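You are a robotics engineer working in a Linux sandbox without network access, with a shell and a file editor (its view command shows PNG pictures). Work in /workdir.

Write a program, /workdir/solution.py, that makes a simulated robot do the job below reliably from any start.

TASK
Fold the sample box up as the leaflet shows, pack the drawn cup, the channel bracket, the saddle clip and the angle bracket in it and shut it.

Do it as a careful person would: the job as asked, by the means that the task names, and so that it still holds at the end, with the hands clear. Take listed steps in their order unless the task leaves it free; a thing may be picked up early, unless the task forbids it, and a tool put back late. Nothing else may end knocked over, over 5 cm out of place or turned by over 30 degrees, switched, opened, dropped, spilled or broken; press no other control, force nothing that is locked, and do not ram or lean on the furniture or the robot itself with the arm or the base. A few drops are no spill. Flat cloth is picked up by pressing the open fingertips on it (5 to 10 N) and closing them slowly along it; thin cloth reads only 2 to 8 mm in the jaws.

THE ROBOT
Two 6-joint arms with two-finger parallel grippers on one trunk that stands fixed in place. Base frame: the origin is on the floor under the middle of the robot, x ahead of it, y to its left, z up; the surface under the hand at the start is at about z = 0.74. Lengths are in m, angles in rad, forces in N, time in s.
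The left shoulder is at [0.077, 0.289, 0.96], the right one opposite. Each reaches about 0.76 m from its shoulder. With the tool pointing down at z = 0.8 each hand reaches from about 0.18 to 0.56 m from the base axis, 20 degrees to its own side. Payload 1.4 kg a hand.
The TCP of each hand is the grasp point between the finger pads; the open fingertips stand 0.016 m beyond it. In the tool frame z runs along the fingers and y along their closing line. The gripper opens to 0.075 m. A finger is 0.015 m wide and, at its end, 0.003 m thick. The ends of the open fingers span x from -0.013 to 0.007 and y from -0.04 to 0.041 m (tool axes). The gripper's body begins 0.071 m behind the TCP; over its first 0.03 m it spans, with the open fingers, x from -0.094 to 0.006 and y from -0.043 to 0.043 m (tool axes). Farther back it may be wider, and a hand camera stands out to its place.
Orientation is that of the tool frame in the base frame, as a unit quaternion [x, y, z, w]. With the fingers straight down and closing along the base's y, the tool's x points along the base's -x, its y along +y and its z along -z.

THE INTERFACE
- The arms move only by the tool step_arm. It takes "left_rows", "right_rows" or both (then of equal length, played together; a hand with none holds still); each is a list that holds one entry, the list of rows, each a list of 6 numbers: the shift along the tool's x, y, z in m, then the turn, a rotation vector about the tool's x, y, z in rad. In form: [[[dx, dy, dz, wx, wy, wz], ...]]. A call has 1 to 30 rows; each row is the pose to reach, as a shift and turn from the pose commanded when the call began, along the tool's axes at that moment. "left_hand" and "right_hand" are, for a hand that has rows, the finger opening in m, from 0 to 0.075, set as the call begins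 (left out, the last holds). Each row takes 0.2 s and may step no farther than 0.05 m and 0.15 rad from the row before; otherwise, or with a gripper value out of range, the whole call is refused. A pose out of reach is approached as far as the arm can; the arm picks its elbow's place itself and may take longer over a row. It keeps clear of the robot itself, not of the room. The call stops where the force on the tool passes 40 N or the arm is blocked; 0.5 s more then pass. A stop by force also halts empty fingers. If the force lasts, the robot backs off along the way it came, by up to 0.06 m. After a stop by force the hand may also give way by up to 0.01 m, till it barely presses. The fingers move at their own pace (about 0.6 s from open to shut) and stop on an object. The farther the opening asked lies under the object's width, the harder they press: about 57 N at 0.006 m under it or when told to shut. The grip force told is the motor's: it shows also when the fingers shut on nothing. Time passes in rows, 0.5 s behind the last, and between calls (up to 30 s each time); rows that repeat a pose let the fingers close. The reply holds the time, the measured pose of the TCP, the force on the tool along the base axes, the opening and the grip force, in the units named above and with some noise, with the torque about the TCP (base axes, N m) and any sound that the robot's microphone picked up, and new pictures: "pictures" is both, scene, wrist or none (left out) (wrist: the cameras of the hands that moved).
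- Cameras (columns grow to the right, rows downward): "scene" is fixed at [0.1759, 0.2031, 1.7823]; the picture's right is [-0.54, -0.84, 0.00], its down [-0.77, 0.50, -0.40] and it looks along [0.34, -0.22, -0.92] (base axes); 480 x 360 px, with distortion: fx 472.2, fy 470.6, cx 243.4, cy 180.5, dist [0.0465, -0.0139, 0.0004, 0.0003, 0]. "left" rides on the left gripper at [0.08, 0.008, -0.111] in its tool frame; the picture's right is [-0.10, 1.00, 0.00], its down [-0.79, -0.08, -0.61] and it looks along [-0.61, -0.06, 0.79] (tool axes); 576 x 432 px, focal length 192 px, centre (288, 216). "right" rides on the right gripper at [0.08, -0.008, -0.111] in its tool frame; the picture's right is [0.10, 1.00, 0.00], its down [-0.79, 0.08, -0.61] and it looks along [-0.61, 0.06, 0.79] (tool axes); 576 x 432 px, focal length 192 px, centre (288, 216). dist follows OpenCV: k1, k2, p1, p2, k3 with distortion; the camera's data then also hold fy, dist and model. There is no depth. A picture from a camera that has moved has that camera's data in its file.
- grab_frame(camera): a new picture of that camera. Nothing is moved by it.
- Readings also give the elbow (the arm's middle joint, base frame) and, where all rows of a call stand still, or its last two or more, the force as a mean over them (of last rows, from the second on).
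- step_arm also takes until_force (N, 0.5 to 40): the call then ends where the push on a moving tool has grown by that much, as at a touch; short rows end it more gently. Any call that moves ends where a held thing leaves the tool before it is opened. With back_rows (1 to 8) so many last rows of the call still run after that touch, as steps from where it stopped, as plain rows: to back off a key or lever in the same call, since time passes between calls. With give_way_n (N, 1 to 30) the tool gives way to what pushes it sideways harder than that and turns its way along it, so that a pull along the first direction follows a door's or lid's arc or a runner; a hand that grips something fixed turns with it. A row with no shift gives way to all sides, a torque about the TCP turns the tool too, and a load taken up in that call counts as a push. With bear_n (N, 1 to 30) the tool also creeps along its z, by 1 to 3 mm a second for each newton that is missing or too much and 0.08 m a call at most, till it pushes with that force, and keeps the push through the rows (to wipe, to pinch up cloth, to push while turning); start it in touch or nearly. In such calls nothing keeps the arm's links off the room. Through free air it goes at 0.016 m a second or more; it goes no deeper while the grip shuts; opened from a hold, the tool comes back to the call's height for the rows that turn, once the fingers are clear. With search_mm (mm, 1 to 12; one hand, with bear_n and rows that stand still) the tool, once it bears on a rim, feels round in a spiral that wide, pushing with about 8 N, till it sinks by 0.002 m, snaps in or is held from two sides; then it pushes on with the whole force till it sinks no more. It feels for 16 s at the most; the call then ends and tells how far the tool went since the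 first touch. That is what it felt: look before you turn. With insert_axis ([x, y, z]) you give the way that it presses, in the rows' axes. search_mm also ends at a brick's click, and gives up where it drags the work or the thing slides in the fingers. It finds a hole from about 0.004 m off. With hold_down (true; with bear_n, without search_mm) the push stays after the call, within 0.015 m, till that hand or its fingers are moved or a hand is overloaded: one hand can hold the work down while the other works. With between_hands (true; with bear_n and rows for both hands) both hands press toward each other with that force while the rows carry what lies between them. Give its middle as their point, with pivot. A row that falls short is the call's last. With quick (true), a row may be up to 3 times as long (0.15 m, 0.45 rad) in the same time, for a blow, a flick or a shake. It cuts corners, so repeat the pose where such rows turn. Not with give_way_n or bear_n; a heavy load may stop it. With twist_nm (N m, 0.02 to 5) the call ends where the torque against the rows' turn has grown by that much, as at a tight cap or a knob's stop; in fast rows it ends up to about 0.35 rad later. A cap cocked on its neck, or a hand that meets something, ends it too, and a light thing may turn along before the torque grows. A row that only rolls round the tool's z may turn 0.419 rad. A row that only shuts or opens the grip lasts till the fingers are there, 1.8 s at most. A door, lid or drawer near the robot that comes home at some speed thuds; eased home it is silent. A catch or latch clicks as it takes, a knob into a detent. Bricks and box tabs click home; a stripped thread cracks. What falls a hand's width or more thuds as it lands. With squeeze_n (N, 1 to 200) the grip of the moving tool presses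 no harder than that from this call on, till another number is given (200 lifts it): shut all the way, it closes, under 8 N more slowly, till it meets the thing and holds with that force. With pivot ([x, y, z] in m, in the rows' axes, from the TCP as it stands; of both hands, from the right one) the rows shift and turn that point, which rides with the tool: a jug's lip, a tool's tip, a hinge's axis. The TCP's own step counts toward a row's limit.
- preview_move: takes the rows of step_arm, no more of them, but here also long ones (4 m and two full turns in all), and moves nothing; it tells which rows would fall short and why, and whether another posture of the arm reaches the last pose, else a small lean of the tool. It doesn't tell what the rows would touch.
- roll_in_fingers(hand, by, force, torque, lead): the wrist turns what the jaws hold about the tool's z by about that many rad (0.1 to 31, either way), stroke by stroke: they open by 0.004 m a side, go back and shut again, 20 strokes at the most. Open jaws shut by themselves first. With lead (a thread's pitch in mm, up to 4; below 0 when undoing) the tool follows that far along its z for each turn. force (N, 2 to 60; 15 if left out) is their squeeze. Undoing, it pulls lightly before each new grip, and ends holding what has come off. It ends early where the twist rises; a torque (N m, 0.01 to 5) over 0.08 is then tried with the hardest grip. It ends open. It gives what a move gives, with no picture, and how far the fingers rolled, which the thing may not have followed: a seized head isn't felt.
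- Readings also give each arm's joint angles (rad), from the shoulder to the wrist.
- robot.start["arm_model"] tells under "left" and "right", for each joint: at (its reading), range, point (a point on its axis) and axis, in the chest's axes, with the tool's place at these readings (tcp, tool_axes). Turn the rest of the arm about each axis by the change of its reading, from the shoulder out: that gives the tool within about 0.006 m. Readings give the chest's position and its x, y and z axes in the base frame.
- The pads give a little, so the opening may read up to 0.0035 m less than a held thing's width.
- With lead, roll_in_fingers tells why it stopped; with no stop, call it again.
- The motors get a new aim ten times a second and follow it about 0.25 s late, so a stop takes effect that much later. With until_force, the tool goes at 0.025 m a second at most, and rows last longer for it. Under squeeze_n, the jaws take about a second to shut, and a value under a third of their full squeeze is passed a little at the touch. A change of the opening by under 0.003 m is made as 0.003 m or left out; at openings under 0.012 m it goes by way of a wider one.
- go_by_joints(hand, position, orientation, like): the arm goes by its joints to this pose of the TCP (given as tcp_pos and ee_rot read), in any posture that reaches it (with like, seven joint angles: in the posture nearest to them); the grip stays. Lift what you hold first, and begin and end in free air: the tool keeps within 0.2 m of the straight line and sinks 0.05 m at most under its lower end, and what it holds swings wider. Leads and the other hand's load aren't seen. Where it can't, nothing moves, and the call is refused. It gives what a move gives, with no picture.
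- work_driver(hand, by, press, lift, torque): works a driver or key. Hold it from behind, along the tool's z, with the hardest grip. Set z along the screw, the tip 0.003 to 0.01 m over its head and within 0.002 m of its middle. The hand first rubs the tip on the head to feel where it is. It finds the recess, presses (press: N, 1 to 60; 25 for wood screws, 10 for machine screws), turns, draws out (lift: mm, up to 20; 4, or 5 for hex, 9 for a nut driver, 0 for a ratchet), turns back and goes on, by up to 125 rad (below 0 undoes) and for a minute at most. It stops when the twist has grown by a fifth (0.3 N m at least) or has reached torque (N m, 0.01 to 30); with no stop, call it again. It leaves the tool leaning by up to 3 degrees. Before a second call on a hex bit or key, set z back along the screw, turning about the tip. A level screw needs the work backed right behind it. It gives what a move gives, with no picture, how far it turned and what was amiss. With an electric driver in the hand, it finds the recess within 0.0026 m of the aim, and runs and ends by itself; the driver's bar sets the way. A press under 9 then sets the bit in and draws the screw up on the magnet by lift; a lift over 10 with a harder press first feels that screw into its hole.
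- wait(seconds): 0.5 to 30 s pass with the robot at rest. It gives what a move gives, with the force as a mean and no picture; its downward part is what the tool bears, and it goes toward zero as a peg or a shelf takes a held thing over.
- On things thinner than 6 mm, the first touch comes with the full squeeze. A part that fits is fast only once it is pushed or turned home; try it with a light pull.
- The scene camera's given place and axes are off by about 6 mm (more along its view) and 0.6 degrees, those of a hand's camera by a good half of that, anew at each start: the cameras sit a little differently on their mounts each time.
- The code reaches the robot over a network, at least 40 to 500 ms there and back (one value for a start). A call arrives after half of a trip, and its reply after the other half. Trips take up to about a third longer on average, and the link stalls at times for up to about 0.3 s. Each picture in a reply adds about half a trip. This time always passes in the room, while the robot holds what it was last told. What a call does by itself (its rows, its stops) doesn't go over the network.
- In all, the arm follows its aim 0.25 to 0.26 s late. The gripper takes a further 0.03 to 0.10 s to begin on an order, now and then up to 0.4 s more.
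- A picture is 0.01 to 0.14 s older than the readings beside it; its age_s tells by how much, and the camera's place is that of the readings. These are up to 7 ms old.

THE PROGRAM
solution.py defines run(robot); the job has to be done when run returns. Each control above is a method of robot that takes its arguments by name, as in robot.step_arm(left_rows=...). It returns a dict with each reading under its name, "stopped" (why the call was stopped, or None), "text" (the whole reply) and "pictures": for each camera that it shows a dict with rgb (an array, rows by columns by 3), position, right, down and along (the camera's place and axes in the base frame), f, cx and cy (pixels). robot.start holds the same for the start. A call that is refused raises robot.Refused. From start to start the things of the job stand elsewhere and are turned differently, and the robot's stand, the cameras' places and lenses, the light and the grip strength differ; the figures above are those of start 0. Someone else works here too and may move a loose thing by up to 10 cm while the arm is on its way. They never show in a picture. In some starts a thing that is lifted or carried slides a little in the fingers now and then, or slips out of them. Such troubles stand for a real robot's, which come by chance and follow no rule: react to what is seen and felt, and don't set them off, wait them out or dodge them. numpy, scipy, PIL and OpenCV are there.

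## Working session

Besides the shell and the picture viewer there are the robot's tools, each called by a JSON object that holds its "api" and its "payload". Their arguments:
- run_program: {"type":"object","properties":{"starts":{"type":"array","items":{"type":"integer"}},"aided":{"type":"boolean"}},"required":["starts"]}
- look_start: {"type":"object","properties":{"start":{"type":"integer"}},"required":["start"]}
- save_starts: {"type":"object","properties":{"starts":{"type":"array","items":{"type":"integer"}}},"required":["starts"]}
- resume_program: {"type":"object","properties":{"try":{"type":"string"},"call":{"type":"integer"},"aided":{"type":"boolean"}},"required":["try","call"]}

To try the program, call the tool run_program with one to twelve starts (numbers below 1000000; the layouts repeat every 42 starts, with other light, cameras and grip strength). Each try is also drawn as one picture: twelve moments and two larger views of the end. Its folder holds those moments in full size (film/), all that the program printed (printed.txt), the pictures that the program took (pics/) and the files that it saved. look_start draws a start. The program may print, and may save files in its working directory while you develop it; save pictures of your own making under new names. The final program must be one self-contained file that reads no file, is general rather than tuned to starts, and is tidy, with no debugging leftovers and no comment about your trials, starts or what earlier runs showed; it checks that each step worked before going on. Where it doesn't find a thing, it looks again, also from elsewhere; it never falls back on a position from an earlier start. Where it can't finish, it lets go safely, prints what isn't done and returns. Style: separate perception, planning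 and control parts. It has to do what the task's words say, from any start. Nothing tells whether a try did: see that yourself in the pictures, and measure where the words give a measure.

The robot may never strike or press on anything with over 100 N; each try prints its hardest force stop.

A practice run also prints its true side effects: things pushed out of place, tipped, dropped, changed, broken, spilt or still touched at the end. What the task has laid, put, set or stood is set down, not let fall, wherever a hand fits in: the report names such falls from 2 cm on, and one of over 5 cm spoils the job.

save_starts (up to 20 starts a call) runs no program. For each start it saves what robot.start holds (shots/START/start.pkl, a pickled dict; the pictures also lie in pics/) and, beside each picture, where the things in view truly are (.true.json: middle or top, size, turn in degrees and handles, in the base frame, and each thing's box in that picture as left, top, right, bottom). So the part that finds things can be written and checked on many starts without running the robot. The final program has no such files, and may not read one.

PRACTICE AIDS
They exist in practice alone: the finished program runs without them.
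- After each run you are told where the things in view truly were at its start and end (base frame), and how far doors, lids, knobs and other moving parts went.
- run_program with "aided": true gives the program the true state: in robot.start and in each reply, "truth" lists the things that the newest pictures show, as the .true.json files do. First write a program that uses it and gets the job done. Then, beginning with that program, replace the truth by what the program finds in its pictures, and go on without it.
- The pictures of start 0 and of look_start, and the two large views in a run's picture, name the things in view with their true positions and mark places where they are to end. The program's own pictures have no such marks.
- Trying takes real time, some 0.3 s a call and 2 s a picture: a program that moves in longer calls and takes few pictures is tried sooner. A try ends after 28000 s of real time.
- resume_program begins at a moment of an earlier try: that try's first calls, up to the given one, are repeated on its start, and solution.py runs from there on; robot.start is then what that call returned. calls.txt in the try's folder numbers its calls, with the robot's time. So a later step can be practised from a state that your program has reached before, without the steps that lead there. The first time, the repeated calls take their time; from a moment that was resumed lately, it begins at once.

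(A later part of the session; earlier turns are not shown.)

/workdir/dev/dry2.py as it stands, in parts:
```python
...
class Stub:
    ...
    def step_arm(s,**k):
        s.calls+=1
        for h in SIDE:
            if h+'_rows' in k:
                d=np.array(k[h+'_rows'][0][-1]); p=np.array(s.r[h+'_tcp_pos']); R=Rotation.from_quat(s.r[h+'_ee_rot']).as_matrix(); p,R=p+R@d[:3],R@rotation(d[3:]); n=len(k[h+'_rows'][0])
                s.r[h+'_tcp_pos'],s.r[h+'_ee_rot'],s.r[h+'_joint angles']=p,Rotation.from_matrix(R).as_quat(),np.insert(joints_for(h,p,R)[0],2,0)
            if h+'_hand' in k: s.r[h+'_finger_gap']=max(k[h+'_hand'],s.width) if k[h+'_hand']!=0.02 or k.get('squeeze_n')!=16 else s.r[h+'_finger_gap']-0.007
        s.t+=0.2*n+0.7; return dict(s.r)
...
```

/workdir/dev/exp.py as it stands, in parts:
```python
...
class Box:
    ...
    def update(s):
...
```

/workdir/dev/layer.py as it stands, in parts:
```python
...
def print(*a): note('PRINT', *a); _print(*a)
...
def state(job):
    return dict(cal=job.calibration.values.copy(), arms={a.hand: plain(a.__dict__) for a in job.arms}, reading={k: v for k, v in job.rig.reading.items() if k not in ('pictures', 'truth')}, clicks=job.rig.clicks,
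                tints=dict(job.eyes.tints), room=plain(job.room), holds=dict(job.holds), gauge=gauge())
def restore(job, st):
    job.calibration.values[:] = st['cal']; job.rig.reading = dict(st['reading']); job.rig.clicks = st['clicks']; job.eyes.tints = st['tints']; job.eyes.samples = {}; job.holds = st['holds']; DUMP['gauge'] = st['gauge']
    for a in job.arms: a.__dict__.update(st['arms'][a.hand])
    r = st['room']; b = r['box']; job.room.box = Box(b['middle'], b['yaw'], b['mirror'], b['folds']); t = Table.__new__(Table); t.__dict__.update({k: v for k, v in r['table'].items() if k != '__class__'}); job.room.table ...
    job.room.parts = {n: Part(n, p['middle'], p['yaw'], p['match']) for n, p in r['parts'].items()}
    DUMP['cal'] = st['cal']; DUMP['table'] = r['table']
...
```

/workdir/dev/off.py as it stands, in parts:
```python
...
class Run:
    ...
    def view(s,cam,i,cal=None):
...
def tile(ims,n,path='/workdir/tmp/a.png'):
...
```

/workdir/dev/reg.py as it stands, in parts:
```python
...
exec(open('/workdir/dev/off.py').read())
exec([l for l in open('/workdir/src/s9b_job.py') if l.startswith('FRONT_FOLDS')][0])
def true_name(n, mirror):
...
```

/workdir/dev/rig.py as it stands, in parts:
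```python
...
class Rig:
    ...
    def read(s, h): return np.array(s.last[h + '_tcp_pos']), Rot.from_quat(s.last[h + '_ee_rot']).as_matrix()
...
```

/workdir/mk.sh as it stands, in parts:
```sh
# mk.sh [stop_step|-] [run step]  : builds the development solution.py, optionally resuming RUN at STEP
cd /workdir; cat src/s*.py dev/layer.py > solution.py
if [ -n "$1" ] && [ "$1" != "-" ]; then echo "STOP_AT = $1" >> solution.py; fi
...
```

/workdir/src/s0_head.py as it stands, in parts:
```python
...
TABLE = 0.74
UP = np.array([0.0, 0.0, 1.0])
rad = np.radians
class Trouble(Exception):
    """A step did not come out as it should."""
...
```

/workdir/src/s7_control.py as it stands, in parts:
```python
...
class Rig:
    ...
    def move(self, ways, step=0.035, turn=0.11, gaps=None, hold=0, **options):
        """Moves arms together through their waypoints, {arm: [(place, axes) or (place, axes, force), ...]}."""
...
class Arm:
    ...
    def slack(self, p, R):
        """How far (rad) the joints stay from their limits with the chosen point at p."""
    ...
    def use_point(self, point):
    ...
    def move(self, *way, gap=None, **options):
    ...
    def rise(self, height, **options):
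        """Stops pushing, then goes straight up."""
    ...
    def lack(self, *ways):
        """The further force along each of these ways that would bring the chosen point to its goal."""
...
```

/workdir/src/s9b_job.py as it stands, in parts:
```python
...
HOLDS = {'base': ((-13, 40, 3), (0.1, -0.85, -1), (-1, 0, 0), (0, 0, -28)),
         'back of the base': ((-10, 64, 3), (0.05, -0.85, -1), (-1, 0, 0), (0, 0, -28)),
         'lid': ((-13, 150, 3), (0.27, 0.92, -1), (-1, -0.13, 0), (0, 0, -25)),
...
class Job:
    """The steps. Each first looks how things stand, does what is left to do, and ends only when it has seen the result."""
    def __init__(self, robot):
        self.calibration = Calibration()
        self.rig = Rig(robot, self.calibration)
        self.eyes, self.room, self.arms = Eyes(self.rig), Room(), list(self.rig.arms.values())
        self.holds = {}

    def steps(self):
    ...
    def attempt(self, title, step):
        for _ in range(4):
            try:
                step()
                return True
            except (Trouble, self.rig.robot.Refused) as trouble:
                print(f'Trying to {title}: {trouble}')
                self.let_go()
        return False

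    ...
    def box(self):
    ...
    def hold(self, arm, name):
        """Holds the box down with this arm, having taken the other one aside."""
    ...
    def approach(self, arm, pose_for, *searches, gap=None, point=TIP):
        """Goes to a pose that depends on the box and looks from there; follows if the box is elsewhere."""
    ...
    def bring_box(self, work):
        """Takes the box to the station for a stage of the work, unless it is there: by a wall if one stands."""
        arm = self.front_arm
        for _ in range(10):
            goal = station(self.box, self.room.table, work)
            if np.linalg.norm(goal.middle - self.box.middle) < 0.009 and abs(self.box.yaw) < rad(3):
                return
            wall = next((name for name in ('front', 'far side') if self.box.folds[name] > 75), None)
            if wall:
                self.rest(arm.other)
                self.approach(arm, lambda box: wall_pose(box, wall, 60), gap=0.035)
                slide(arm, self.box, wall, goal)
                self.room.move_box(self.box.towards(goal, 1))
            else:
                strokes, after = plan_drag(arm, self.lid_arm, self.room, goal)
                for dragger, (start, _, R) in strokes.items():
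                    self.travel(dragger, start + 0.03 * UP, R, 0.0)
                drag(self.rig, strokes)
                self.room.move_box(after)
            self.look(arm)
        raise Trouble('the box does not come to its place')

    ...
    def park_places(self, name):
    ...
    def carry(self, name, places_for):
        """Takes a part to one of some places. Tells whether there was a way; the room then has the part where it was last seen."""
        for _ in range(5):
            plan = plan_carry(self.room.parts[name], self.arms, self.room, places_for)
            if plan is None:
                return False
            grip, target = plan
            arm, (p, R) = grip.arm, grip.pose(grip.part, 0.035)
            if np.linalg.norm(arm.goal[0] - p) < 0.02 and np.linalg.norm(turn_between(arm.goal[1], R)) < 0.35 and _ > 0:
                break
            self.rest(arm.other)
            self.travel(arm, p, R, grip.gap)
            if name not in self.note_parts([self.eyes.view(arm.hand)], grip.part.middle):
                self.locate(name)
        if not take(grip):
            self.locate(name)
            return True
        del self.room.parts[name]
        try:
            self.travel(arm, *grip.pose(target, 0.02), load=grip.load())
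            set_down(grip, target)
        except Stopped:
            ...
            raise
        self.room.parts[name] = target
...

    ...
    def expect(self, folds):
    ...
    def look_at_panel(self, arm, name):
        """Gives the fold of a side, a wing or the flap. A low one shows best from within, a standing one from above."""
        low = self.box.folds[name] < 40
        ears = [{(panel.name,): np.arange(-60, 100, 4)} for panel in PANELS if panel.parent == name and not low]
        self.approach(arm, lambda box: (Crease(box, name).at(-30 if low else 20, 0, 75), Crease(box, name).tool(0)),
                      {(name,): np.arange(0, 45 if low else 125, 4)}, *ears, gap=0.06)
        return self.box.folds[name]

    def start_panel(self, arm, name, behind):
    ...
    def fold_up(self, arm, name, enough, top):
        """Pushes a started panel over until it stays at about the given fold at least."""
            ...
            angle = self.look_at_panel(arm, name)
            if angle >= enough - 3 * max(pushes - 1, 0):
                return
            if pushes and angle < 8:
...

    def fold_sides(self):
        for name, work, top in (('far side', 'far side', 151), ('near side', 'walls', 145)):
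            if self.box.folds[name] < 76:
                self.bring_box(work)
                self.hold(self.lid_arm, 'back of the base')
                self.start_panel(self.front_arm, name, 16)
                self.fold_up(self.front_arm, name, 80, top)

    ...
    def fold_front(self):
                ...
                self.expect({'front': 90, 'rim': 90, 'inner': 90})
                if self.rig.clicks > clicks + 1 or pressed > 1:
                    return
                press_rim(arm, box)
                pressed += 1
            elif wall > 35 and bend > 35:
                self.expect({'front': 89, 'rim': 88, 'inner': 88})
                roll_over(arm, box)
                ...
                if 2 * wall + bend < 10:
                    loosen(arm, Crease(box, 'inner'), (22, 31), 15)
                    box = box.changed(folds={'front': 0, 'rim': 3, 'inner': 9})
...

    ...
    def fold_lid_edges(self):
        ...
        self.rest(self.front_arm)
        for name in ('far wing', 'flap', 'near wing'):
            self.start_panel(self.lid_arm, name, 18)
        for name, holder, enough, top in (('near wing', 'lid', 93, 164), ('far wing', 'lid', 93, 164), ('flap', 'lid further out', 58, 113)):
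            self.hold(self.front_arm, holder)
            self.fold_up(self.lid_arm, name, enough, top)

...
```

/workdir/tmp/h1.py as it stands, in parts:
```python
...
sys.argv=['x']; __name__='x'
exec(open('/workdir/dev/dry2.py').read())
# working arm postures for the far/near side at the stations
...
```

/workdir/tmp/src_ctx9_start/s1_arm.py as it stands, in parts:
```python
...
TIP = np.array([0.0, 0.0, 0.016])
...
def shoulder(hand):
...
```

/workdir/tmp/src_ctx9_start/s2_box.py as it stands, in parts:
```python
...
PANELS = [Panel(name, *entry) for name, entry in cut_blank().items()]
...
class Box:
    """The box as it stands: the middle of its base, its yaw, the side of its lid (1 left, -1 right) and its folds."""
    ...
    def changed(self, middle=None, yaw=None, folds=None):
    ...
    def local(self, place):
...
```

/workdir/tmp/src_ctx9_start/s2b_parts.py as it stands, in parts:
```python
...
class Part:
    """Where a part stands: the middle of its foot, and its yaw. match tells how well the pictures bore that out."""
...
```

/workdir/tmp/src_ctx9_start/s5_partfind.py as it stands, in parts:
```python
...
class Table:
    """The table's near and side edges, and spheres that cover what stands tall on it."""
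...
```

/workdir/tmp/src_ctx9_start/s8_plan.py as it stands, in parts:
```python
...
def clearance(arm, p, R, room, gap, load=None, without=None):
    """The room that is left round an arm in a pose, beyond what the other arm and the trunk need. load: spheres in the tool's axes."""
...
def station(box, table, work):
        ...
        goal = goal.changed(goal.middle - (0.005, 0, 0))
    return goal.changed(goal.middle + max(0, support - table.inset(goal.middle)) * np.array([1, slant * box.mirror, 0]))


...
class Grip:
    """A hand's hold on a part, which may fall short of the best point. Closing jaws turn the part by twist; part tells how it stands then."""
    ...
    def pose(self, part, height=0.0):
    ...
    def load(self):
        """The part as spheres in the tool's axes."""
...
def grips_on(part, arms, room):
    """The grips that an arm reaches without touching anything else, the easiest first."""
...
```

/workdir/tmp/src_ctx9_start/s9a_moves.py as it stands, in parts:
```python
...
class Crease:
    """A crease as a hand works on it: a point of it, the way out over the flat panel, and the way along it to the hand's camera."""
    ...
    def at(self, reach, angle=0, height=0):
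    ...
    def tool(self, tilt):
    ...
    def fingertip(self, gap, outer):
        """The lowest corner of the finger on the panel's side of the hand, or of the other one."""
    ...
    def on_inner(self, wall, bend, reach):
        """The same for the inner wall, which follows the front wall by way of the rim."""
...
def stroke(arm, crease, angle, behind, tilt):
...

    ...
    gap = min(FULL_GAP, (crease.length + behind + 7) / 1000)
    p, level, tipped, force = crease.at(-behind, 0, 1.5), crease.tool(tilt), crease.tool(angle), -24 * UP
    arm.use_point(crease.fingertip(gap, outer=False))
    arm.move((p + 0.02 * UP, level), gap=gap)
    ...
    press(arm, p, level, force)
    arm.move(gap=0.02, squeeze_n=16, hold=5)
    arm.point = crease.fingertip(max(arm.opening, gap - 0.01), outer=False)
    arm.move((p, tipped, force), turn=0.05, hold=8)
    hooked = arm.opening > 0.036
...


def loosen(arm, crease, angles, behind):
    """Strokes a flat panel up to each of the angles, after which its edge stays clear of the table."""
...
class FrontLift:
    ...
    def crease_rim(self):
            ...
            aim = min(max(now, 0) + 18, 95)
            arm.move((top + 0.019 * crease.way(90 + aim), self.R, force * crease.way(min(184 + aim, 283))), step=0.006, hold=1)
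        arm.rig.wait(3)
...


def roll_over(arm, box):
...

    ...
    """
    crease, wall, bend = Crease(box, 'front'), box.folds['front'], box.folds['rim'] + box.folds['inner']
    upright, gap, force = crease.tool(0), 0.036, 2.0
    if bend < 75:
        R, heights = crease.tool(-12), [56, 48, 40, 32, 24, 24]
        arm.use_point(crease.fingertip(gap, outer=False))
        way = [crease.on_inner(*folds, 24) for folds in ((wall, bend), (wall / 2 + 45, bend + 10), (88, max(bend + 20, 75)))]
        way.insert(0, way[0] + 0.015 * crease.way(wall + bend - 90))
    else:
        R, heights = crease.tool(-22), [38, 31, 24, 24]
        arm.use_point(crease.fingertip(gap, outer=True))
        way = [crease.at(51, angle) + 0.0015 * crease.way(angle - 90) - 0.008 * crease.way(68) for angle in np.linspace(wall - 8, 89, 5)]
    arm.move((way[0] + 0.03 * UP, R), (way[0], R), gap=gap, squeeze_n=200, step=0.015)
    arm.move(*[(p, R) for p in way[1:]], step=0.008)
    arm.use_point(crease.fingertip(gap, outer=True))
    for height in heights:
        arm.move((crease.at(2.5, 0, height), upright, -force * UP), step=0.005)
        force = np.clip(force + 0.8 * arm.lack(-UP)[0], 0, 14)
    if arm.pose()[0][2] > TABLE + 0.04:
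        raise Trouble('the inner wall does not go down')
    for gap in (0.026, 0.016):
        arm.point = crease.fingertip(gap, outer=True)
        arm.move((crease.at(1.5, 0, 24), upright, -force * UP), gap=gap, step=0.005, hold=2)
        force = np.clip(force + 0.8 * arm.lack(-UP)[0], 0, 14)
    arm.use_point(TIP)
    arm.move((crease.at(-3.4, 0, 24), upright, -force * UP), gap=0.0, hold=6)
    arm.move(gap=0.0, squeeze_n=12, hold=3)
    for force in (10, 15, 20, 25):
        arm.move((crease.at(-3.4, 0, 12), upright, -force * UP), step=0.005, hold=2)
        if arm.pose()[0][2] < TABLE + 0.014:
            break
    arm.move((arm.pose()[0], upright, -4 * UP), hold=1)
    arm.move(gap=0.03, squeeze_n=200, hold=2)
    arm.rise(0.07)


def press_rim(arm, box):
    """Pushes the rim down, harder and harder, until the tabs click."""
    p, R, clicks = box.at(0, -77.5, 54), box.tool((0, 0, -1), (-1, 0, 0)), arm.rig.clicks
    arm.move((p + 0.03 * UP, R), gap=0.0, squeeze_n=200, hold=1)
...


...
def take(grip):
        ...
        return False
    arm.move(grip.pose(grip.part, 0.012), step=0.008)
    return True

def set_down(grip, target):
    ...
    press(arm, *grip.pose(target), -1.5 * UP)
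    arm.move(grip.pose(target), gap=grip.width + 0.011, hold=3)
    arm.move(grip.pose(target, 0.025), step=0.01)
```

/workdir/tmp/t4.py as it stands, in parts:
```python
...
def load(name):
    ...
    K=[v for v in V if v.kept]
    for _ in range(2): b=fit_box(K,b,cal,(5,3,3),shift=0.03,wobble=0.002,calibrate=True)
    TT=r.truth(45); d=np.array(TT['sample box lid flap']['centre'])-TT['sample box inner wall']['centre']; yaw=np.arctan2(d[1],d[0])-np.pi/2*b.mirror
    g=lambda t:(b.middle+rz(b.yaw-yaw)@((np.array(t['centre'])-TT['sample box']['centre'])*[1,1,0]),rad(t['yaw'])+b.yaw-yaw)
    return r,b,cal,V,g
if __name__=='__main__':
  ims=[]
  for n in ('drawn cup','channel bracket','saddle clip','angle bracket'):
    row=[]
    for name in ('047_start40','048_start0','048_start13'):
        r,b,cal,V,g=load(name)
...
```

```bash
cd /workdir; sed -i 's/^  for c in itertools.product((-30.*/  for c in itertools.product((-10,-18),(69,),(0.25,0.35),(-0.8,),(-0.3,0,0.3)):/' tmp/h1.py; python3 tmp/h1.py
```

```text
far side now (np.float64(-0.30562144805381175), np.float64(53.33642899568539), np.float64(0.8982101344126323))
(np.float64(37.29605726299406), (-18, 69, 0.35, -0.8, -0.3), array([27.92, 62.3 ,  0.61]))
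(np.float64(37.0859156493912), (-18, 69, 0.25, -0.8, -0.3), array([20.69, 62.09,  0.68]))
(np.float64(36.86730871455558), (-10, 69, 0.35, -0.8, -0.3), array([23.35, 61.87,  0.65]))
(np.float64(35.09541181337416), (-18, 69, 0.35, -0.8, 0), array([28.01, 60.1 ,  0.63]))
(np.float64(34.62653094155862), (-18, 69, 0.25, -0.8, 0), array([20.82, 59.63,  0.7 ]))
(np.float64(34.212048082195686), (-10, 69, 0.25, -0.8, 0), array([17.7 , 59.21,  0.74]))
(np.float64(34.090800127070004), (-10, 69, 0.35, -0.8, 0), array([24.38, 59.09,  0.66]))
(np.float64(32.61986105082617), (-10, 69, 0.25, -0.8, -0.3), array([16.31, 62.24,  0.72]))
(np.float64(23.714136632259624), (-18, 69, 0.35, -0.8, 0.3), array([31.51, 48.71,  0.65]))
(np.float64(23.529048640334985), (-10, 69, 0.35, -0.8, 0.3), array([26.49, 48.53,  0.68]))
(np.float64(22.38467742820177), (-10, 69, 0.25, -0.8, 0.3), array([21.78, 47.38,  0.75]))
(np.float64(21.903168363512826), (-18, 69, 0.25, -0.8, 0.3), array([26.74, 46.9 ,  0.71]))
near side now (np.float64(8.634536507041087), np.float64(55.69083353787044), np.float64(0.8982101344126323))
(np.float64(33.01685005026461), (-10, 69, 0.25, -0.8, -0.3), array([16.51, 58.59,  0.72]))
(np.float64(29.72928188284004), (-10, 69, 0.25, -0.8, 0), array([17.92, 54.73,  0.74]))
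(np.float64(28.536471295219656), (-10, 69, 0.35, -0.8, 0), array([15.34, 53.54,  0.66]))
(np.float64(27.339862403954193), (-10, 69, 0.25, -0.8, 0.3), array([18.44, 52.34,  0.75]))
(np.float64(27.28554829777366), (-10, 69, 0.35, -0.8, -0.3), array([13.64, 57.24,  0.65]))
(np.float64(26.372085325441354), (-10, 69, 0.35, -0.8, 0.3), array([15.91, 51.37,  0.68]))
(np.float64(22.529299735117593), (-18, 69, 0.25, -0.8, 0.3), array([11.26, 51.56,  0.71]))
(np.float64(19.992696242247586), (-18, 69, 0.25, -0.8, 0), array([10.  , 53.98,  0.7 ]))
(np.float64(19.9460457830131), (-18, 69, 0.25, -0.8, -0.3), array([ 9.97, 57.33,  0.68]))
(np.float64(17.995771061199026), (-18, 69, 0.35, -0.8, 0), array([ 9.  , 53.38,  0.63]))
(np.float64(17.53800357448694), (-18, 69, 0.35, -0.8, 0.3), array([ 8.77, 51.08,  0.65]))
(np.float64(13.560464506335085), (-18, 69, 0.35, -0.8, -0.3), array([ 6.78, 56.54,  0.61]))
```

```bash
cd /workdir; grep -n 'stroke' runs/056_start13/notes.txt | head -3; X=1 python3 tmp/lg.py 056_start13 l 144 160 rs ls| cut -c1-130; echo;  X=1 python3 tmp/lg.py 056_start0 r 197 220 rs ls | cut -c1-130; X=1 python3 tmp/lg.py 056_start0 r 239 247 rs ls | cut -c1-130
```

```text
32:[143 t293] stroke 16 16 -3 -> True
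33:[152 t316] stroke 24 16 -3
43:[213 t420] stroke 16 16 -3
144 s3 G 71,-55,23 at 71,-57,25 F 0,0,0 ft -6,-3,0 g74 rot 0,0,0 ap65 sl0.50 | 0,0
145 s1 G 71,-55,13 at 73,-56,14 F 0,0,0 ft 0,1,1 g74 rot 0,0,0 ap62 sl0.51 | 0,0
146 s1 G 71,-55,13 at 71,-58,13 F 0,0,0 ft 3,1,0 g74 rot 0,0,0 ap62 sl0.49 | 0,0
147 s1 G 71,-55,13 at 69,-54,10 F 0,0,0 ft 3,2,0 g74 rot 0,0,0 ap58 sl0.51 | 0,0
148 s1 G 71,-55,13 at 69,-54,11 F 0,0,0 ft 6,3,-1 g74 rot 0,0,0 ap58 sl0.52 | 0,0
149 s11 G 71,-55,3 at 70,-54,-2 F 0,0,-24 ft -2,1,25 g73 rot 0,0,0 ap55 sl0.54 | 0,0
150 s6 G 71,-55,3 at 70,-55,-3 F 0,0,-24 ft 0,1,24 g62 rot 0,1,0 ap55 sl0.54 | 0,0
151 s15 G 71,-55,3 at 77,-55,-5 F 0,0,-24 ft 4,1,14 g48 rot -2,0,0 ap55 sl0.99 | 0,22
152 s11 G 71,-55,33 at 71,-57,33 F 0,0,0 ft -1,0,-2 g74 rot 0,1,0 ap64 sl0.99 | 0,6
153 s4 G 71,-55,23 at 68,-54,26 F 0,0,0 ft -7,-2,0 g74 rot 0,0,0 ap62 sl0.51 | 0,6
154 s1 G 71,-55,13 at 69,-56,11 F 0,0,0 ft 0,0,1 g74 rot 0,0,0 ap60 sl0.51 | 0,6
155 s1 G 71,-55,13 at 71,-54,14 F 0,0,0 ft -3,-1,0 g74 rot 0,0,0 ap59 sl0.50 | 0,6
156 s1 G 71,-55,13 at 73,-55,13 F 0,0,0 ft 4,2,0 g74 rot 0,0,0 ap60 sl0.51 | 0,6
157 s1 G 71,-55,13 at 68,-56,11 F 0,0,0 ft -1,0,0 g74 rot 1,0,0 ap61 sl0.52 | 0,6
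158 s11 G 71,-55,3 at 72,-55,-3 F 0,0,-24 ft -4,-1,24 g74 rot -1,0,0 ap57 sl0.54 | 0,6
159 s6 G 71,-55,3 at 71,-55,-2 F 0,0,-24 ft -4,0,24 g60 rot 0,0,0 ap57 sl0.53 | 0,6
160 s18 G 71,-55,3 at 86,-54,-1 F 0,0,-24 ft 0,-1,0 g41 rot -4,-1,0 ap51 sl0.99 STOP 0,14

198 s3 G -71,-55,23 at -71,-55,22 F 0,0,0 ft 1,-1,2 g74 rot 0,0,0 ap78 sl0.78 | 85,0
199 s1 G -71,-55,13 at -73,-58,11 F 0,0,0 ft 0,-3,1 g74 rot 0,1,0 ap77 sl0.77 | 85,0
200 s1 G -71,-55,13 at -70,-53,13 F 0,0,0 ft 1,1,-2 g74 rot 0,0,0 ap74 sl0.78 | 85,0
201 s1 G -71,-55,13 at -71,-56,13 F 0,0,0 ft 2,3,-2 g74 rot 0,0,0 ap76 sl0.77 | 85,0
202 s11 G -71,-55,3 at -79,-61,-2 F 0,0,-24 ft -2,1,26 g74 rot -2,1,0 ap80 sl0.76 | 85,0
203 s6 G -71,-55,3 at -77,-60,0 F 0,0,-24 ft -4,1,27 g71 rot -1,1,0 ap79 sl0.76 | 85,0
204 s15 G -71,-55,3 at -50,-54,-1 F 0,0,-24 ft 2,0,20 g20 rot 4,0,-1 ap57 sl0.89 | 85,0
205 s11 G -71,-55,33 at -71,-55,32 F 0,0,0 ft 0,0,-1 g74 rot -1,-1,0 ap67 sl0.73 | 85,0
206 s4 G -71,-55,23 at -69,-57,22 F 0,0,0 ft 2,1,-1 g74 rot 0,0,0 ap79 sl0.76 | 85,0
207 s1 G -71,-55,13 at -71,-56,12 F 0,0,0 ft 1,0,1 g74 rot 0,0,0 ap77 sl0.75 | 85,0
208 s1 G -71,-55,13 at -72,-56,12 F 0,0,0 ft 1,1,-2 g74 rot 0,0,0 ap78 sl0.75 | 85,0
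209 s1 G -71,-55,13 at -71,-55,13 F 0,0,0 ft -1,0,0 g74 rot 0,0,0 ap76 sl0.75 | 85,0
210 s11 G -71,-55,3 at -78,-58,-1 F 0,0,-24 ft -2,1,25 g74 rot -2,0,0 ap79 sl0.74 | 85,0
211 s6 G -71,-55,3 at -77,-58,-2 F 0,0,-24 ft -4,1,26 g72 rot -1,1,0 ap80 sl0.74 | 85,0
212 s16 G -71,-55,3 at -50,-52,-1 F 0,0,-24 ft 3,1,18 g21 rot 4,0,-2 ap56 sl0.89 | 85,0
213 s11 G -71,-55,33 at -73,-54,32 F 0,0,0 ft 0,0,-2 g74 rot -1,-1,0 ap67 sl0.74 | 85,0
214 s3 G -71,-55,23 at -69,-57,23 F 0,0,0 ft 2,1,0 g74 rot 0,0,1 ap77 sl0.80 | 85,0
215 s1 G -71,-55,13 at -70,-56,13 F 0,0,0 ft 0,0,2 g74 rot 0,0,0 ap74 sl0.80 | 85,0
216 s1 G -71,-55,13 at -71,-55,12 F 0,0,0 ft 2,0,-1 g74 rot 0,0,0 ap74 sl0.79 | 85,0
217 s11 G -71,-55,3 at -79,-60,-1 F 0,0,-24 ft 0,0,26 g74 rot -2,1,0 ap79 sl0.78 | 85,0
218 s6 G -71,-55,3 at -77,-59,-1 F 0,0,-24 ft 0,-1,27 g70 rot -1,1,0 ap78 sl0.78 | 85,0
219 s15 G -71,-55,3 at -53,-54,-1 F 0,0,-24 ft 3,0,20 g22 rot 3,0,-1 ap58 sl0.89 | 85,0
220 s11 G -71,-55,33 at -70,-55,33 F 0,0,0 ft 0,0,-1 g74 rot -1,0,0 ap67 sl0.73 | 85,0
239 s3 G -71,-55,23 at -71,-56,21 F 0,0,0 ft -1,1,2 g74 rot 0,0,0 ap77 sl0.77 | 85,0
240 s1 G -71,-55,13 at -73,-57,10 F 0,0,0 ft -1,-1,3 g74 rot 0,0,0 ap75 sl0.76 | 85,0
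241 s1 G -71,-55,13 at -72,-56,12 F 0,0,0 ft 0,0,-2 g74 rot 0,0,0 ap74 sl0.77 | 85,0
242 s1 G -71,-55,13 at -68,-53,15 F 0,0,0 ft -1,1,0 g74 rot 0,0,0 ap72 sl0.78 | 85,0
243 s1 G -71,-55,13 at -70,-54,13 F 0,0,0 ft 0,1,2 g74 rot 0,0,0 ap73 sl0.77 | 85,0
244 s11 G -71,-55,3 at -79,-60,-1 F 0,0,-24 ft 0,1,27 g74 rot -2,1,0 ap79 sl0.75 | 85,0
245 s6 G -71,-55,3 at -76,-59,0 F 0,0,-24 ft -2,1,27 g68 rot -1,1,0 ap79 sl0.76 | 85,0
246 s15 G -71,-55,3 at -72,-56,3 F 0,0,-24 ft -3,0,24 g63 rot 0,1,-1 ap61 sl0.84 | 85,23
247 s11 G -71,-55,33 at -71,-52,33 F 0,0,0 ft 1,1,-2 g73 rot 0,0,0 ap63 sl0.74 | 85,6
```

```bash
cd /workdir; grep -h survey runs/056_start*/notes.txt | cut -c1-80; grep -h -o 'stroke.*' runs/056_start*/notes.txt | sort | uniq -c; python3 - <<'P'
import pickle,numpy as np
L=pickle.load(open('/workdir/tmp/layouts.pkl','rb'))
print(sorted(round(float(l['table']['limits'][0]),3) for l in (L.values() if isinstance(L,dict) else L)))
P
```

```text
[46 t89] survey mirror 1 at 474,-82,24 edge 0.24 leaflet 0.66 cha 0.76 303,-332 
[46 t92] survey mirror -1 at 500,15,-48 edge 0.28 leaflet 0.724 sad 0.81 399,211
[46 t107] survey mirror 1 at 318,-15,12 edge 0.156 leaflet 0.532 cha 0.86 299,-2
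[46 t90] survey mirror 1 at 507,-15,-4 edge 0.348 leaflet 0.788 ang 0.87 418,324
[46 t87] survey mirror 1 at 415,-27,-5 edge 0.252 leaflet 0.644 sad 0.77 378,362
[46 t101] survey mirror -1 at 422,-39,-12 edge 0.248 leaflet 0.644 dra 0.76 564,
      1 stroke 16 16 -2 -> False
      3 stroke 16 16 -3
      1 stroke 16 16 -3 -> False
      6 stroke 16 16 -3 -> True
      1 stroke 16 16 -5 -> False
      4 stroke 22 15 -3 -> True
      5 stroke 24 16 -3
      4 stroke 24 16 -3 -> True
      1 stroke 31 15 -3 -> False
      3 stroke 31 15 -3 -> True
      1 stroke 31 15 -5 -> True
[0.152, 0.156, 0.188, 0.192, 0.192, 0.192, 0.192, 0.196, 0.2, 0.2, 0.204, 0.204, 0.212, 0.224, 0.232, 0.232, 0.232, 0.232, 0.236, 0.24, 0.24, 0.24, 0.244, 0.244, 0.244, 0.244, 0.244, 0.244, 0.244, 0.244, 0.252, 0.272, 0.276, 0.28, 0.28, 0.284, 0.288, 0.292, 0.3, 0.324, 0.328, 0.328]
```

```bash
cd /workdir; python3 - <<'P'
def sub(path,old,new,n=1):
    s=open(path).read(); assert s.count(old)>=1,(path,old); open(path,'w').write(s.replace(old,new) if n==0 else s.replace(old,new,n))
M='src/s9a_moves.py'; J='src/s9b_job.py'; PL='src/s8_plan.py'
sub(M,"crease.tool(angle), -24 * UP\n","crease.tool(angle), -25 * UP\n")
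sub(M,"arm.move(gap=0.02, squeeze_n=16, hold=5)","arm.move(gap=0.02, squeeze_n=12, hold=5)")
sub(M,"arm.move((p, tipped, force), turn=0.05, hold=8)","arm.move((p, level, force - 3 * crease.outward), (p, tipped, force - 3 * crease.outward), turn=0.05, hold=8)")
sub(M,"force * crease.way(min(184 + aim, 283))","force * crease.way(np.interp(now, (0, 30, 72, 78), (183, 212, 277, 283)))")
s=open(M).read(); a=s.index("    crease, wall, bend = Crease(box, 'front'), box.folds['front']"); b=s.index('def press_rim(')
s=s[:a]+'''    crease, wall, bend = Crease(box, 'front'), box.folds['front'], box.folds['rim'] + box.folds['inner']
    tilt, gap, forces = np.interp(bend, (65, 100), (-12, -30)), 0.036, np.array([2.0, 0.0])
    R, upright = crease.tool(tilt), crease.tool(0)

    def push(reach, height, R, **options):
        arm.move((crease.at(reach, 0, height), R, -forces @ (UP, crease.outward)), step=0.005, **options)
        forces[:] = np.clip(forces + 0.8 * arm.lack(-UP, -crease.outward) * (1, height < 40), (0, -2), (14, 6))

    way = [crease.on_inner(*folds, 24) for folds in ((wall, bend), (wall / 2 + 45, bend + 10), (88, max(bend + 20, 75)))]
    start = way[0] + 0.018 * crease.way(wall + bend - 90)
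    arm.use_point(crease.fingertip(gap, outer=False))
    arm.move((start + 0.03 * UP, R), (start, R), gap=gap, squeeze_n=200, step=0.015)
    arm.move(*[(p, R) for p in way], step=0.008)
    arm.use_point(crease.fingertip(gap, outer=True))
    for i, height in enumerate([*np.linspace(np.clip(box.local(arm.goal[0])[2] - 4, 24, 56), 24, 5), 24]):
        push(2.5, height, crease.tool(min(0, tilt + 12 + 9 * i)))
    if arm.pose()[0][2] > TABLE + 0.04:
        raise Trouble('the inner wall does not go down')
    for gap, height in ((0.026, 20), (0.016, 16)):
        arm.point = crease.fingertip(gap, outer=True)
        push(1.5, height, upright, gap=gap, hold=2)
    arm.use_point(TIP)
    for _ in range(3):
        arm.move((crease.at(-2, 0, 16), crease.tool(-8)), gap=0.0, turn=0.035, hold=2)
        arm.move((crease.at(-3.4, 0, 16), upright), turn=0.05, hold=1)
        if arm.opening < 0.011:
            break
    arm.move(gap=0.0, squeeze_n=12, hold=3)
    for force in (10, 15, 20, 25) * (0.005 < arm.opening < 0.013):
        arm.move((crease.at(-3.4, 0, 7), upright, -force * UP), step=0.005, hold=2)
        if arm.pose()[0][2] < TABLE + 0.009:
            break
    arm.move((arm.pose()[0], upright, -4 * UP), hold=1)
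    arm.move(gap=0.03, squeeze_n=200, hold=2)
    arm.rise(0.08)


'''+s[b:]
open(M,'w').write(s)
sub(M,"    arm.move(grip.pose(grip.part, 0.012), step=0.008)\n    return True","    arm.loaded = True\n    arm.move(grip.pose(grip.part, 0.012), step=0.008)\n    return True")
sub(M,"    arm.move(grip.pose(target), gap=grip.width + 0.011, hold=3)","    arm.loaded = False\n    arm.move(grip.pose(target), gap=grip.width + 0.011, hold=3)")
sub(J,"((-10, 64, 3), (0.05, -0.85, -1), (-1, 0, 0), (0, 0, -28))","((-11, 69, 3), (0.28, -0.8, -1), (-1, -0.15, 0), (0, 0, -28))")
sub(J,"        self.holds = {}\n","        self.holds, self.standing = {}, set()\n")
sub(J,"for _ in range(4):\n            try:\n                step()","for _ in range(5):\n            try:\n                step()")
sub(J,"""            if np.linalg.norm(goal.middle - self.box.middle) < 0.009 and abs(self.box.yaw) < rad(3):
                return
            wall = next((name for name in ('front', 'far side') if self.box.folds[name] > 75), None)
""","""            if np.linalg.norm(goal.middle - self.box.middle) < 0.009 and abs(self.box.yaw) < rad(3) and not snag(self.box, self.room.table, work):
                return
            wall = next((name for name in ('front', 'far side') if name in self.standing), None)
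""")
sub(J,"""            if self.box.folds[name] < 76:
""","""            if name not in self.standing:
""")
sub(J,"self.fold_up(self.front_arm, name, 80, top)","self.fold_up(self.front_arm, name, 81, top)")
sub(J,"""            if angle >= enough - 3 * max(pushes - 1, 0):
                return""","""            if angle >= enough - 2 * max(pushes - 1, 0):
                self.standing.add(name)
                return""")
sub(J,"""                if self.rig.clicks > clicks + 1 or pressed > 1:
                    return""","""                if self.rig.clicks > clicks + 1 or pressed > 1:
                    self.standing.add('front')
                    return""")
sub(J,"self.expect({'front': 89, 'rim': 88, 'inner': 88})","self.expect({'front': 75, 'rim': 70, 'inner': 70})")
sub(J,"loosen(arm, Crease(box, 'inner'), (22, 31), 15)","loosen(arm, Crease(box, 'inner'), (22, 31), 18)")
sub(J,"""        low = self.box.folds[name] < 40
        ears = [{(panel.name,): np.arange(-60, 100, 4)} for panel in PANELS if panel.parent == name and not low]
        self.approach(arm, lambda box: (Crease(box, name).at(-30 if low else 20, 0, 75), Crease(box, name).tool(0)),
                      {(name,): np.arange(0, 45 if low else 125, 4)}, *ears, gap=0.06)
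        return self.box.folds[name]
""","""        for _ in range(2):
            low = self.box.folds[name] < 40
            ears = [{(panel.name,): np.arange(-60, 100, 4)} for panel in PANELS if panel.parent == name and not low]
            self.approach(arm, lambda box: (Crease(box, name).at(-30 if low else 20, 0, 75), Crease(box, name).tool(0)),
                          {(name,): np.arange(0, 60 if low else 125, 4)}, *ears, gap=0.06)
            if low == (self.box.folds[name] < 40):
                break
        return self.box.folds[name]
""")
sub(J,"""        for name in ('far wing', 'flap', 'near wing'):
            self.start_panel""","""        for name in ('far wing', 'flap', 'near wing'):
            self.start_panel""")
sub(J,"""            self.hold(self.front_arm, holder)
            self.fold_up(self.lid_arm, name, enough, top)""","""            if name not in self.standing:
                self.hold(self.front_arm, holder)
                self.fold_up(self.lid_arm, name, enough, top)""")
sub(PL,"""    return goal.changed(goal.middle + max(0, support - table.inset(goal.middle)) * np.array([1, slant * box.mirror, 0]))
""","""    goal = goal.changed(goal.middle + max(0, support - table.inset(goal.middle)) * np.array([1, slant * box.mirror, 0]))
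    return goal.changed(goal.middle + (snag(goal, table, work, 0.005), 0, 0))


def snag(box, table, work, margin=0.0):
    \"\"\"How far along x the box must shift, lest a finger that hooks its near panel catch the table's edge instead.\"\"\"
    name, edge = {'walls': ('near side', (-137.6, -55)), 'lid': ('near wing', (-125, 249))}.get(work, ('base', None))
    if edge is None or box.folds[name] > 8:
        return 0.0
    inset = table.inset(box.at(*edge, 0))
    back, ahead = -0.004 - margin - inset, 0.021 + margin - inset
    return min(back, ahead, key=abs) if back < 0 < ahead else 0.0
""")
s=open('dev/dry2.py').read().replace("k.get('squeeze_n')!=16","k.get('squeeze_n')!=12"); open('dev/dry2.py','w').write(s)
s=open('dev/layer.py').read().replace("holds=dict(job.holds),","holds=dict(job.holds), standing=set(job.standing),").replace("job.holds = st['holds'];","job.holds = st['holds']; job.standing = st.get('standing') or {n for n, a in st['room']['box']['folds'].items() if a > 58};")
open('dev/layer.py','w').write(s)
P
python3 dev/dry2.py 8 0 13 2>&1 | cut -c1-600
```

```text
0 edge 0.25 t855 calls 425 looks 50 cpu 29 char0/0 sadl0/0 angl45/0
     wall::travel room -0.003; flap::travel room -0.003
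13 edge 0.28 t863 calls 429 looks 51 cpu 28 sadl0/0 drar0/0 char24/0
     wall::travel room -0.003; flap::travel room -0.003
```

```bash
cd /workdir; python3 - <<'P'
def sub(path,old,new,n=1):
    s=open(path).read(); assert s.count(old)>=1,(path,old); open(path,'w').write(s.replace(old,new) if n==0 else s.replace(old,new,n))
PL='src/s8_plan.py'
sub(PL,"""    name, edge = {'walls': ('near side', (-137.6, -55)), 'lid': ('near wing', (-125, 249))}.get(work, ('base', None))
    if edge is None or box.folds[name] > 8:
        return 0.0
""","""    edge = {'walls': (-137.6, -55), 'lid': (-125, 249)}.get(work)
    if edge is None:
        return 0.0
""")
P
for s in 21 26; do cut -c1-220 runs/056_start$s/notes.txt; done; for s in 0 13 8 40; do sed -n '1,/=== 2/p' runs/056_start$s/notes.txt | cut -c1-200; done
```

```text
[0 t0] === 0 find the blank and the parts
[46 t107] survey mirror 1 at 318,-15,12 edge 0.156 leaflet 0.532 cha 0.86 299,-271 (3mm 0d) sad 0.83 290,416 (2mm 1d) dra 0.70 387,-317 (3mm -1d) ang 0.48 876,558 (676mm -139d)
[46 t107] === 1 make room
[46 t107] locate angle bracket
[48 t125] parts l11
[50 t130] parts l12 ang 0.50 871,465 (663mm -154d)
[53 t142] parts r11 dra 0.83 387,-318 (2mm -1d) cha 0.92 299,-273 (1mm 0d)
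[53 t142] take r cha w30 tilt0
[63 t158]    took True 29.7
[64 t160] set_down r cha w30 tilt0
[73 t172] parts r12 cha 0.93 298,-419 (5mm 0d)
[75 t177] parts r13 dra 0.75 387,-321 (4mm 2d) cha 0.57 299,-415 (2mm -1d)
[75 t177] take r dra w40 tilt0
[82 t189]    took True 38.8
[83 t191] set_down r dra w40 tilt0
[89 t199] parts r14 dra 0.73 420,-418 (4mm 2d) cha 0.90 298,-418 (4mm -1d)
[89 t199] PRINT Trying to make room: a part cannot be moved aside
[89 t199] let_go
[95 t214] locate angle bracket
[97 t217] parts l13
[99 t222] parts l14 ang 0.48 869,435 (661mm -154d)
[99 t222] PRINT Trying to make room: a part cannot be moved aside
[99 t222] let_go
[105 t236] cpu 34
[0 t0] === 0 find the blank and the parts
[46 t90] survey mirror 1 at 507,-15,-4 edge 0.348 leaflet 0.788 ang 0.87 418,324 (1mm 0d) cha 0.71 574,-290 (3mm -1d) dra 0.70 763,-238 (2mm 1d) sad 0.63 651,373 (3mm -1d)
[46 t90] === 1 make room
[49 t112] parts l11 ang 0.83 417,326 (2mm -1d)
[49 t112] take l ang w2 tilt0
[57 t124]    took True 0.8
[58 t125] set_down l ang w2 tilt0
[67 t135] parts l12 ang 0.89 441,401 (3mm -2d)
[71 t150] parts r11 cha 0.92 574,-292 (2mm -1d)
[71 t150] take r cha w30 tilt14
[78 t160]    took True 29.6
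[79 t163] set_down r cha w30 tilt14
[88 t173] parts r12 cha 0.88 460,-420 (3mm 0d)
[92 t186] parts l13 sad 0.81 646,374 (2mm 0d)
[94 t192] parts l14 sad 0.65 645,378 (5mm 0d)
[94 t192] take l sad w24 tilt45
[104 t205]    took True 23.6
[105 t208] set_down l sad w24 tilt45
[113 t217] parts l15 ang 0.77 436,407 (10mm -2d) sad 0.85 422,499 (4mm -1d)
[113 t217] PRINT Trying to make room: a part cannot be moved aside
[113 t217] let_go
[119 t230] PRINT Trying to make room: a part cannot be moved aside
[119 t230] let_go
[125 t239] cpu 35
[0 t0] === 0 find the blank and the parts
[46 t89] survey mirror 1 at 474,-82,24 edge 0.24 leaflet 0.66 cha 0.76 303,-332 (1mm 1d) ang 0.74 640,267 (2mm 0d) sad 0.73 432,292 (1mm -1d) dra 0.69 480,-406 (3mm 0d)
[46 t89] === 1 make room
[49 t110] parts r11 cha 0.89 301,-331 (2mm 1d)
[49 t110] take r cha w30 tilt0
[59 t123]    took True 29.2
[60 t125] set_down r cha w30 tilt0
[69 t135] parts r12 cha 0.90 342,-418 (4mm -1d) dra 0.76 476,-409 (6mm 0d)
[72 t145] parts l11 sad 0.74 431,291 (1mm 0d)
[72 t145] take l sad w24 tilt0
[82 t158]    took True 23.4
[83 t160] set_down l sad w24 tilt0
[92 t169] parts l12 sad 0.70 441,399 (1mm 0d)
[94 t174] parts l13 ang 0.78 635,272 (6mm 2d)
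[94 t174] take l ang w2 tilt45
[104 t186]    took True 1.1
[105 t190] set_down l ang w2 tilt45
[114 t200] parts l14 ang 0.87 342,394 (1mm 2d) sad 0.48 441,401 (1mm 0d)
[114 t200] === 2 fold up the sides
[0 t0] === 0 find the blank and the parts
[46 t92] survey mirror -1 at 500,15,-48 edge 0.28 leaflet 0.724 sad 0.81 399,211 (0mm -0d) dra 0.80 415,-319 (1mm -2d) cha 0.74 586,-323 (1mm 0d) ang 0.58 517,348 (1mm 0d)
[46 t92] === 1 make room
[49 t115] parts l11 sad 0.81 401,211 (2mm -0d)
[49 t115] take l sad w24 tilt0
[58 t128]    took True 23.4
[59 t131] set_down l sad w24 tilt0
[65 t138] parts l12 ang 0.84 515,351 (3mm -1d) sad 0.85 397,420 (3mm -0d)
[68 t148] parts r11 dra 0.73 416,-321 (1mm -1d)
[68 t148] take r dra w40 tilt0
[75 t160]    took True 38.7
[76 t162] set_down r dra w40 tilt0
[85 t172] parts r12 dra 0.73 423,-400 (1mm 2d)
[87 t177] parts r13 cha 0.68 587,-322 (1mm 0d)
[87 t177] take r cha w30 tilt24
[91 t186]    took True 29.4
[92 t189] set_down r cha w30 tilt24
[101 t199] parts r14 dra 0.79 421,-405 (5mm -1d) cha 0.74 420,-502 (3mm 1d)
[101 t199] === 2 fold up the sides
[0 t0] === 0 find the blank and the parts
[46 t101] survey mirror -1 at 422,-39,-12 edge 0.248 leaflet 0.644 dra 0.76 564,-308 (3mm -0d) ang 0.64 419,339 (2mm -0d) cha 0.58 710,-272 (2mm 1d) sad 0.44 513,252 (3mm 0d)
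[46 t101] === 1 make room
[46 t101] locate saddle clip
[48 t116] parts l11 ang 0.67 421,341 (2mm 1d) sad 0.65 513,254 (1mm 0d)
[50 t122] parts l12 ang 0.81 419,344 (3mm -0d)
[50 t122] take l ang w2 tilt0
[60 t138]    took True 1.3
[61 t140] set_down l ang w2 tilt0
[70 t152] parts l13 ang 0.93 461,419 (2mm 0d)
[72 t156] parts l14 sad 0.81 511,254 (1mm -1d)
[72 t156] take l sad w24 tilt0
[82 t172]    took True 23.5
[83 t175] set_down l sad w24 tilt0
[92 t187] parts l15 ang 0.56 463,421 (5mm 5d) sad 0.84 356,417 (4mm 0d)
[96 t200] parts r11 dra 0.75 563,-309 (3mm 1d)
[96 t200] take r dra w40 tilt0
[103 t213]    took True 38.9
[104 t216] set_down r dra w40 tilt0
[113 t227] parts r12 dra 0.67 438,-456 (2mm -1d)
[115 t234] parts r13
[115 t234] locate channel bracket
[117 t238] parts r14
[119 t242] parts r15 cha 0.64 712,-271 (1mm 1d)
[121 t248] parts r16
[121 t248] locate channel bracket
[123 t252] parts r17 cha 0.47 716,-271 (4mm -5d)
[125 t257] parts r18
[125 t257] locate channel bracket
[127 t261] parts r19 cha 0.58 712,-272 (2mm -5d)
[129 t266] parts r20
[129 t266] locate channel bracket
[131 t270] parts r21 cha 0.49 716,-272 (5mm -5d)
[133 t274] parts r22
[133 t274] locate channel bracket
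[135 t278] parts r23 cha 0.49 716,-271 (4mm -5d)
[135 t278] take r cha w46 tilt45
[145 t293]    took True 44.9
[146 t298] set_down r cha w46 tilt45
[155 t309] parts r24 dra 0.81 312,-504 (3mm -2d) cha 0.51 384,-510 (25mm 0d)
[155 t309] === 2 fold up the sides
[0 t0] === 0 find the blank and the parts
[46 t87] survey mirror 1 at 415,-27,-5 edge 0.252 leaflet 0.644 sad 0.77 378,362 (0mm -1d) ang 0.75 496,408 (1mm -3d) dra 0.69 395,-355 (2mm 1d) cha 0.64 332,-322 (3mm -1d)
[46 t87] === 1 make room
[48 t103] parts r11 cha 0.83 334,-322 (4mm 0d)
[48 t103] take r cha w30 tilt0
[57 t115]    took True 29.2
[58 t117] set_down r cha w30 tilt0
[67 t126] parts r12 cha 0.89 361,-458 (5mm 0d)
[69 t130] parts r13 dra 0.67 397,-357 (4mm 1d) cha 0.83 362,-455 (3mm 0d)
[69 t130] take r dra w40 tilt0
[76 t139]    took True 38.2
[77 t142] set_down r dra w40 tilt0
[86 t150] parts r14 dra 0.79 462,-419 (4mm 0d) cha 0.47 362,-458 (6mm -1d)
[86 t150] === 2 fold up the sides
```

```bash
cd /workdir; cat > tmp/p1.py <<'P'
import sys
sys.argv=['x']; __name__='x'
exec(open('/workdir/dev/dry2.py').read())
D=pickle.load(open(glob.glob('/workdir/runs/056_start26')[0]+'/log.pkl','rb'))[1]
k,st=D['moments'][113]
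J=Job(Stub(L[26]['start'])); J.calibration.values[:]=st['cal']
r=st['room']; b=r['box']; J.room.box=Box(b['middle'],b['yaw'],b['mirror'],b['folds']); t=Table.__new__(Table); t.__dict__.update({k: v for k, v in r['table'].items() if k != '__class__'}); J.room.table=t
J.room.parts={n: Part(n, p['middle'], p['yaw'], p['match']) for n, p in r['parts'].items()}
print('joint errors',J.calibration.values[12:18])
part=J.room.parts['drawn cup']; arm=J.rig.arms['right']
print(part.middle, np.linalg.norm((part.middle-shoulder('right'))[:2]))
for tilt in (40,45,49,55,60):
  for short in (0,0.005):
    best=max((arm.slack(*Grip(arm,part,np.zeros(3),a,0.04,rad(tilt),short,0).pose(part)),a) for a in rad(np.arange(0,360,15)))
    g=Grip(arm,part,np.zeros(3),best[1],0.04,rad(tilt),short,0)
    print(tilt,short,best,arm.slack(*g.pose(part,0.025)),clearance(arm,*g.pose(part),J.room,g.gap,without=part.name))
print(len(list(grips_on(part,J.arms,J.room))), len(J.park_places('drawn cup')(arm)))
P
python3 tmp/p1.py; python3 - <<'P'
exec(open('/workdir/dev/off.py').read())
r=Run('056_start8'); ims=[r.view('right',i).rgb for i in (13,15,16,24)]; tile(ims,2)
P
```

```text
joint errors [ 0.03 -0.01 -0.01 -0.05  0.04 -0.  ]
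[ 0.76 -0.24  0.74] 0.7060451331182739
40 0 (np.float64(-0.4401486379878361), np.float64(4.71238898038469)) -0.4512276509732649 -0.0095271390669589
40 0.005 (np.float64(-0.3902056057041925), np.float64(4.71238898038469)) -0.4013842077566343 -0.009426813932546407
45 0 (np.float64(-0.2577656470267031), np.float64(4.71238898038469)) -0.26371326967700615 -0.01790895602085496
45 0.005 (np.float64(-0.20781211830331991), np.float64(4.71238898038469)) -0.2138151742346961 -0.01790548994197061
49 0 (np.float64(-0.12448511821728658), np.float64(4.71238898038469)) -0.12448554701814823 -0.030196955837892614
49 0.005 (np.float64(-0.12448513080930707), np.float64(4.71238898038469)) -0.12448556790795179 -0.03029281740558587
55 0 (np.float64(0.054440625822018696), np.float64(4.71238898038469)) 0.062193115365517526 -0.012842257729875128
55 0.005 (np.float64(0.10431378676996506), np.float64(4.71238898038469)) 0.11214261228289502 -0.012842257729875128
60 0 (np.float64(0.17626864608157933), np.float64(4.71238898038469)) 0.19253440740009342 -0.026612159321677042
60 0.005 (np.float64(0.2260136081682862), np.float64(4.71238898038469)) 0.24244359357360246 -0.026612159321677153
0 10
```

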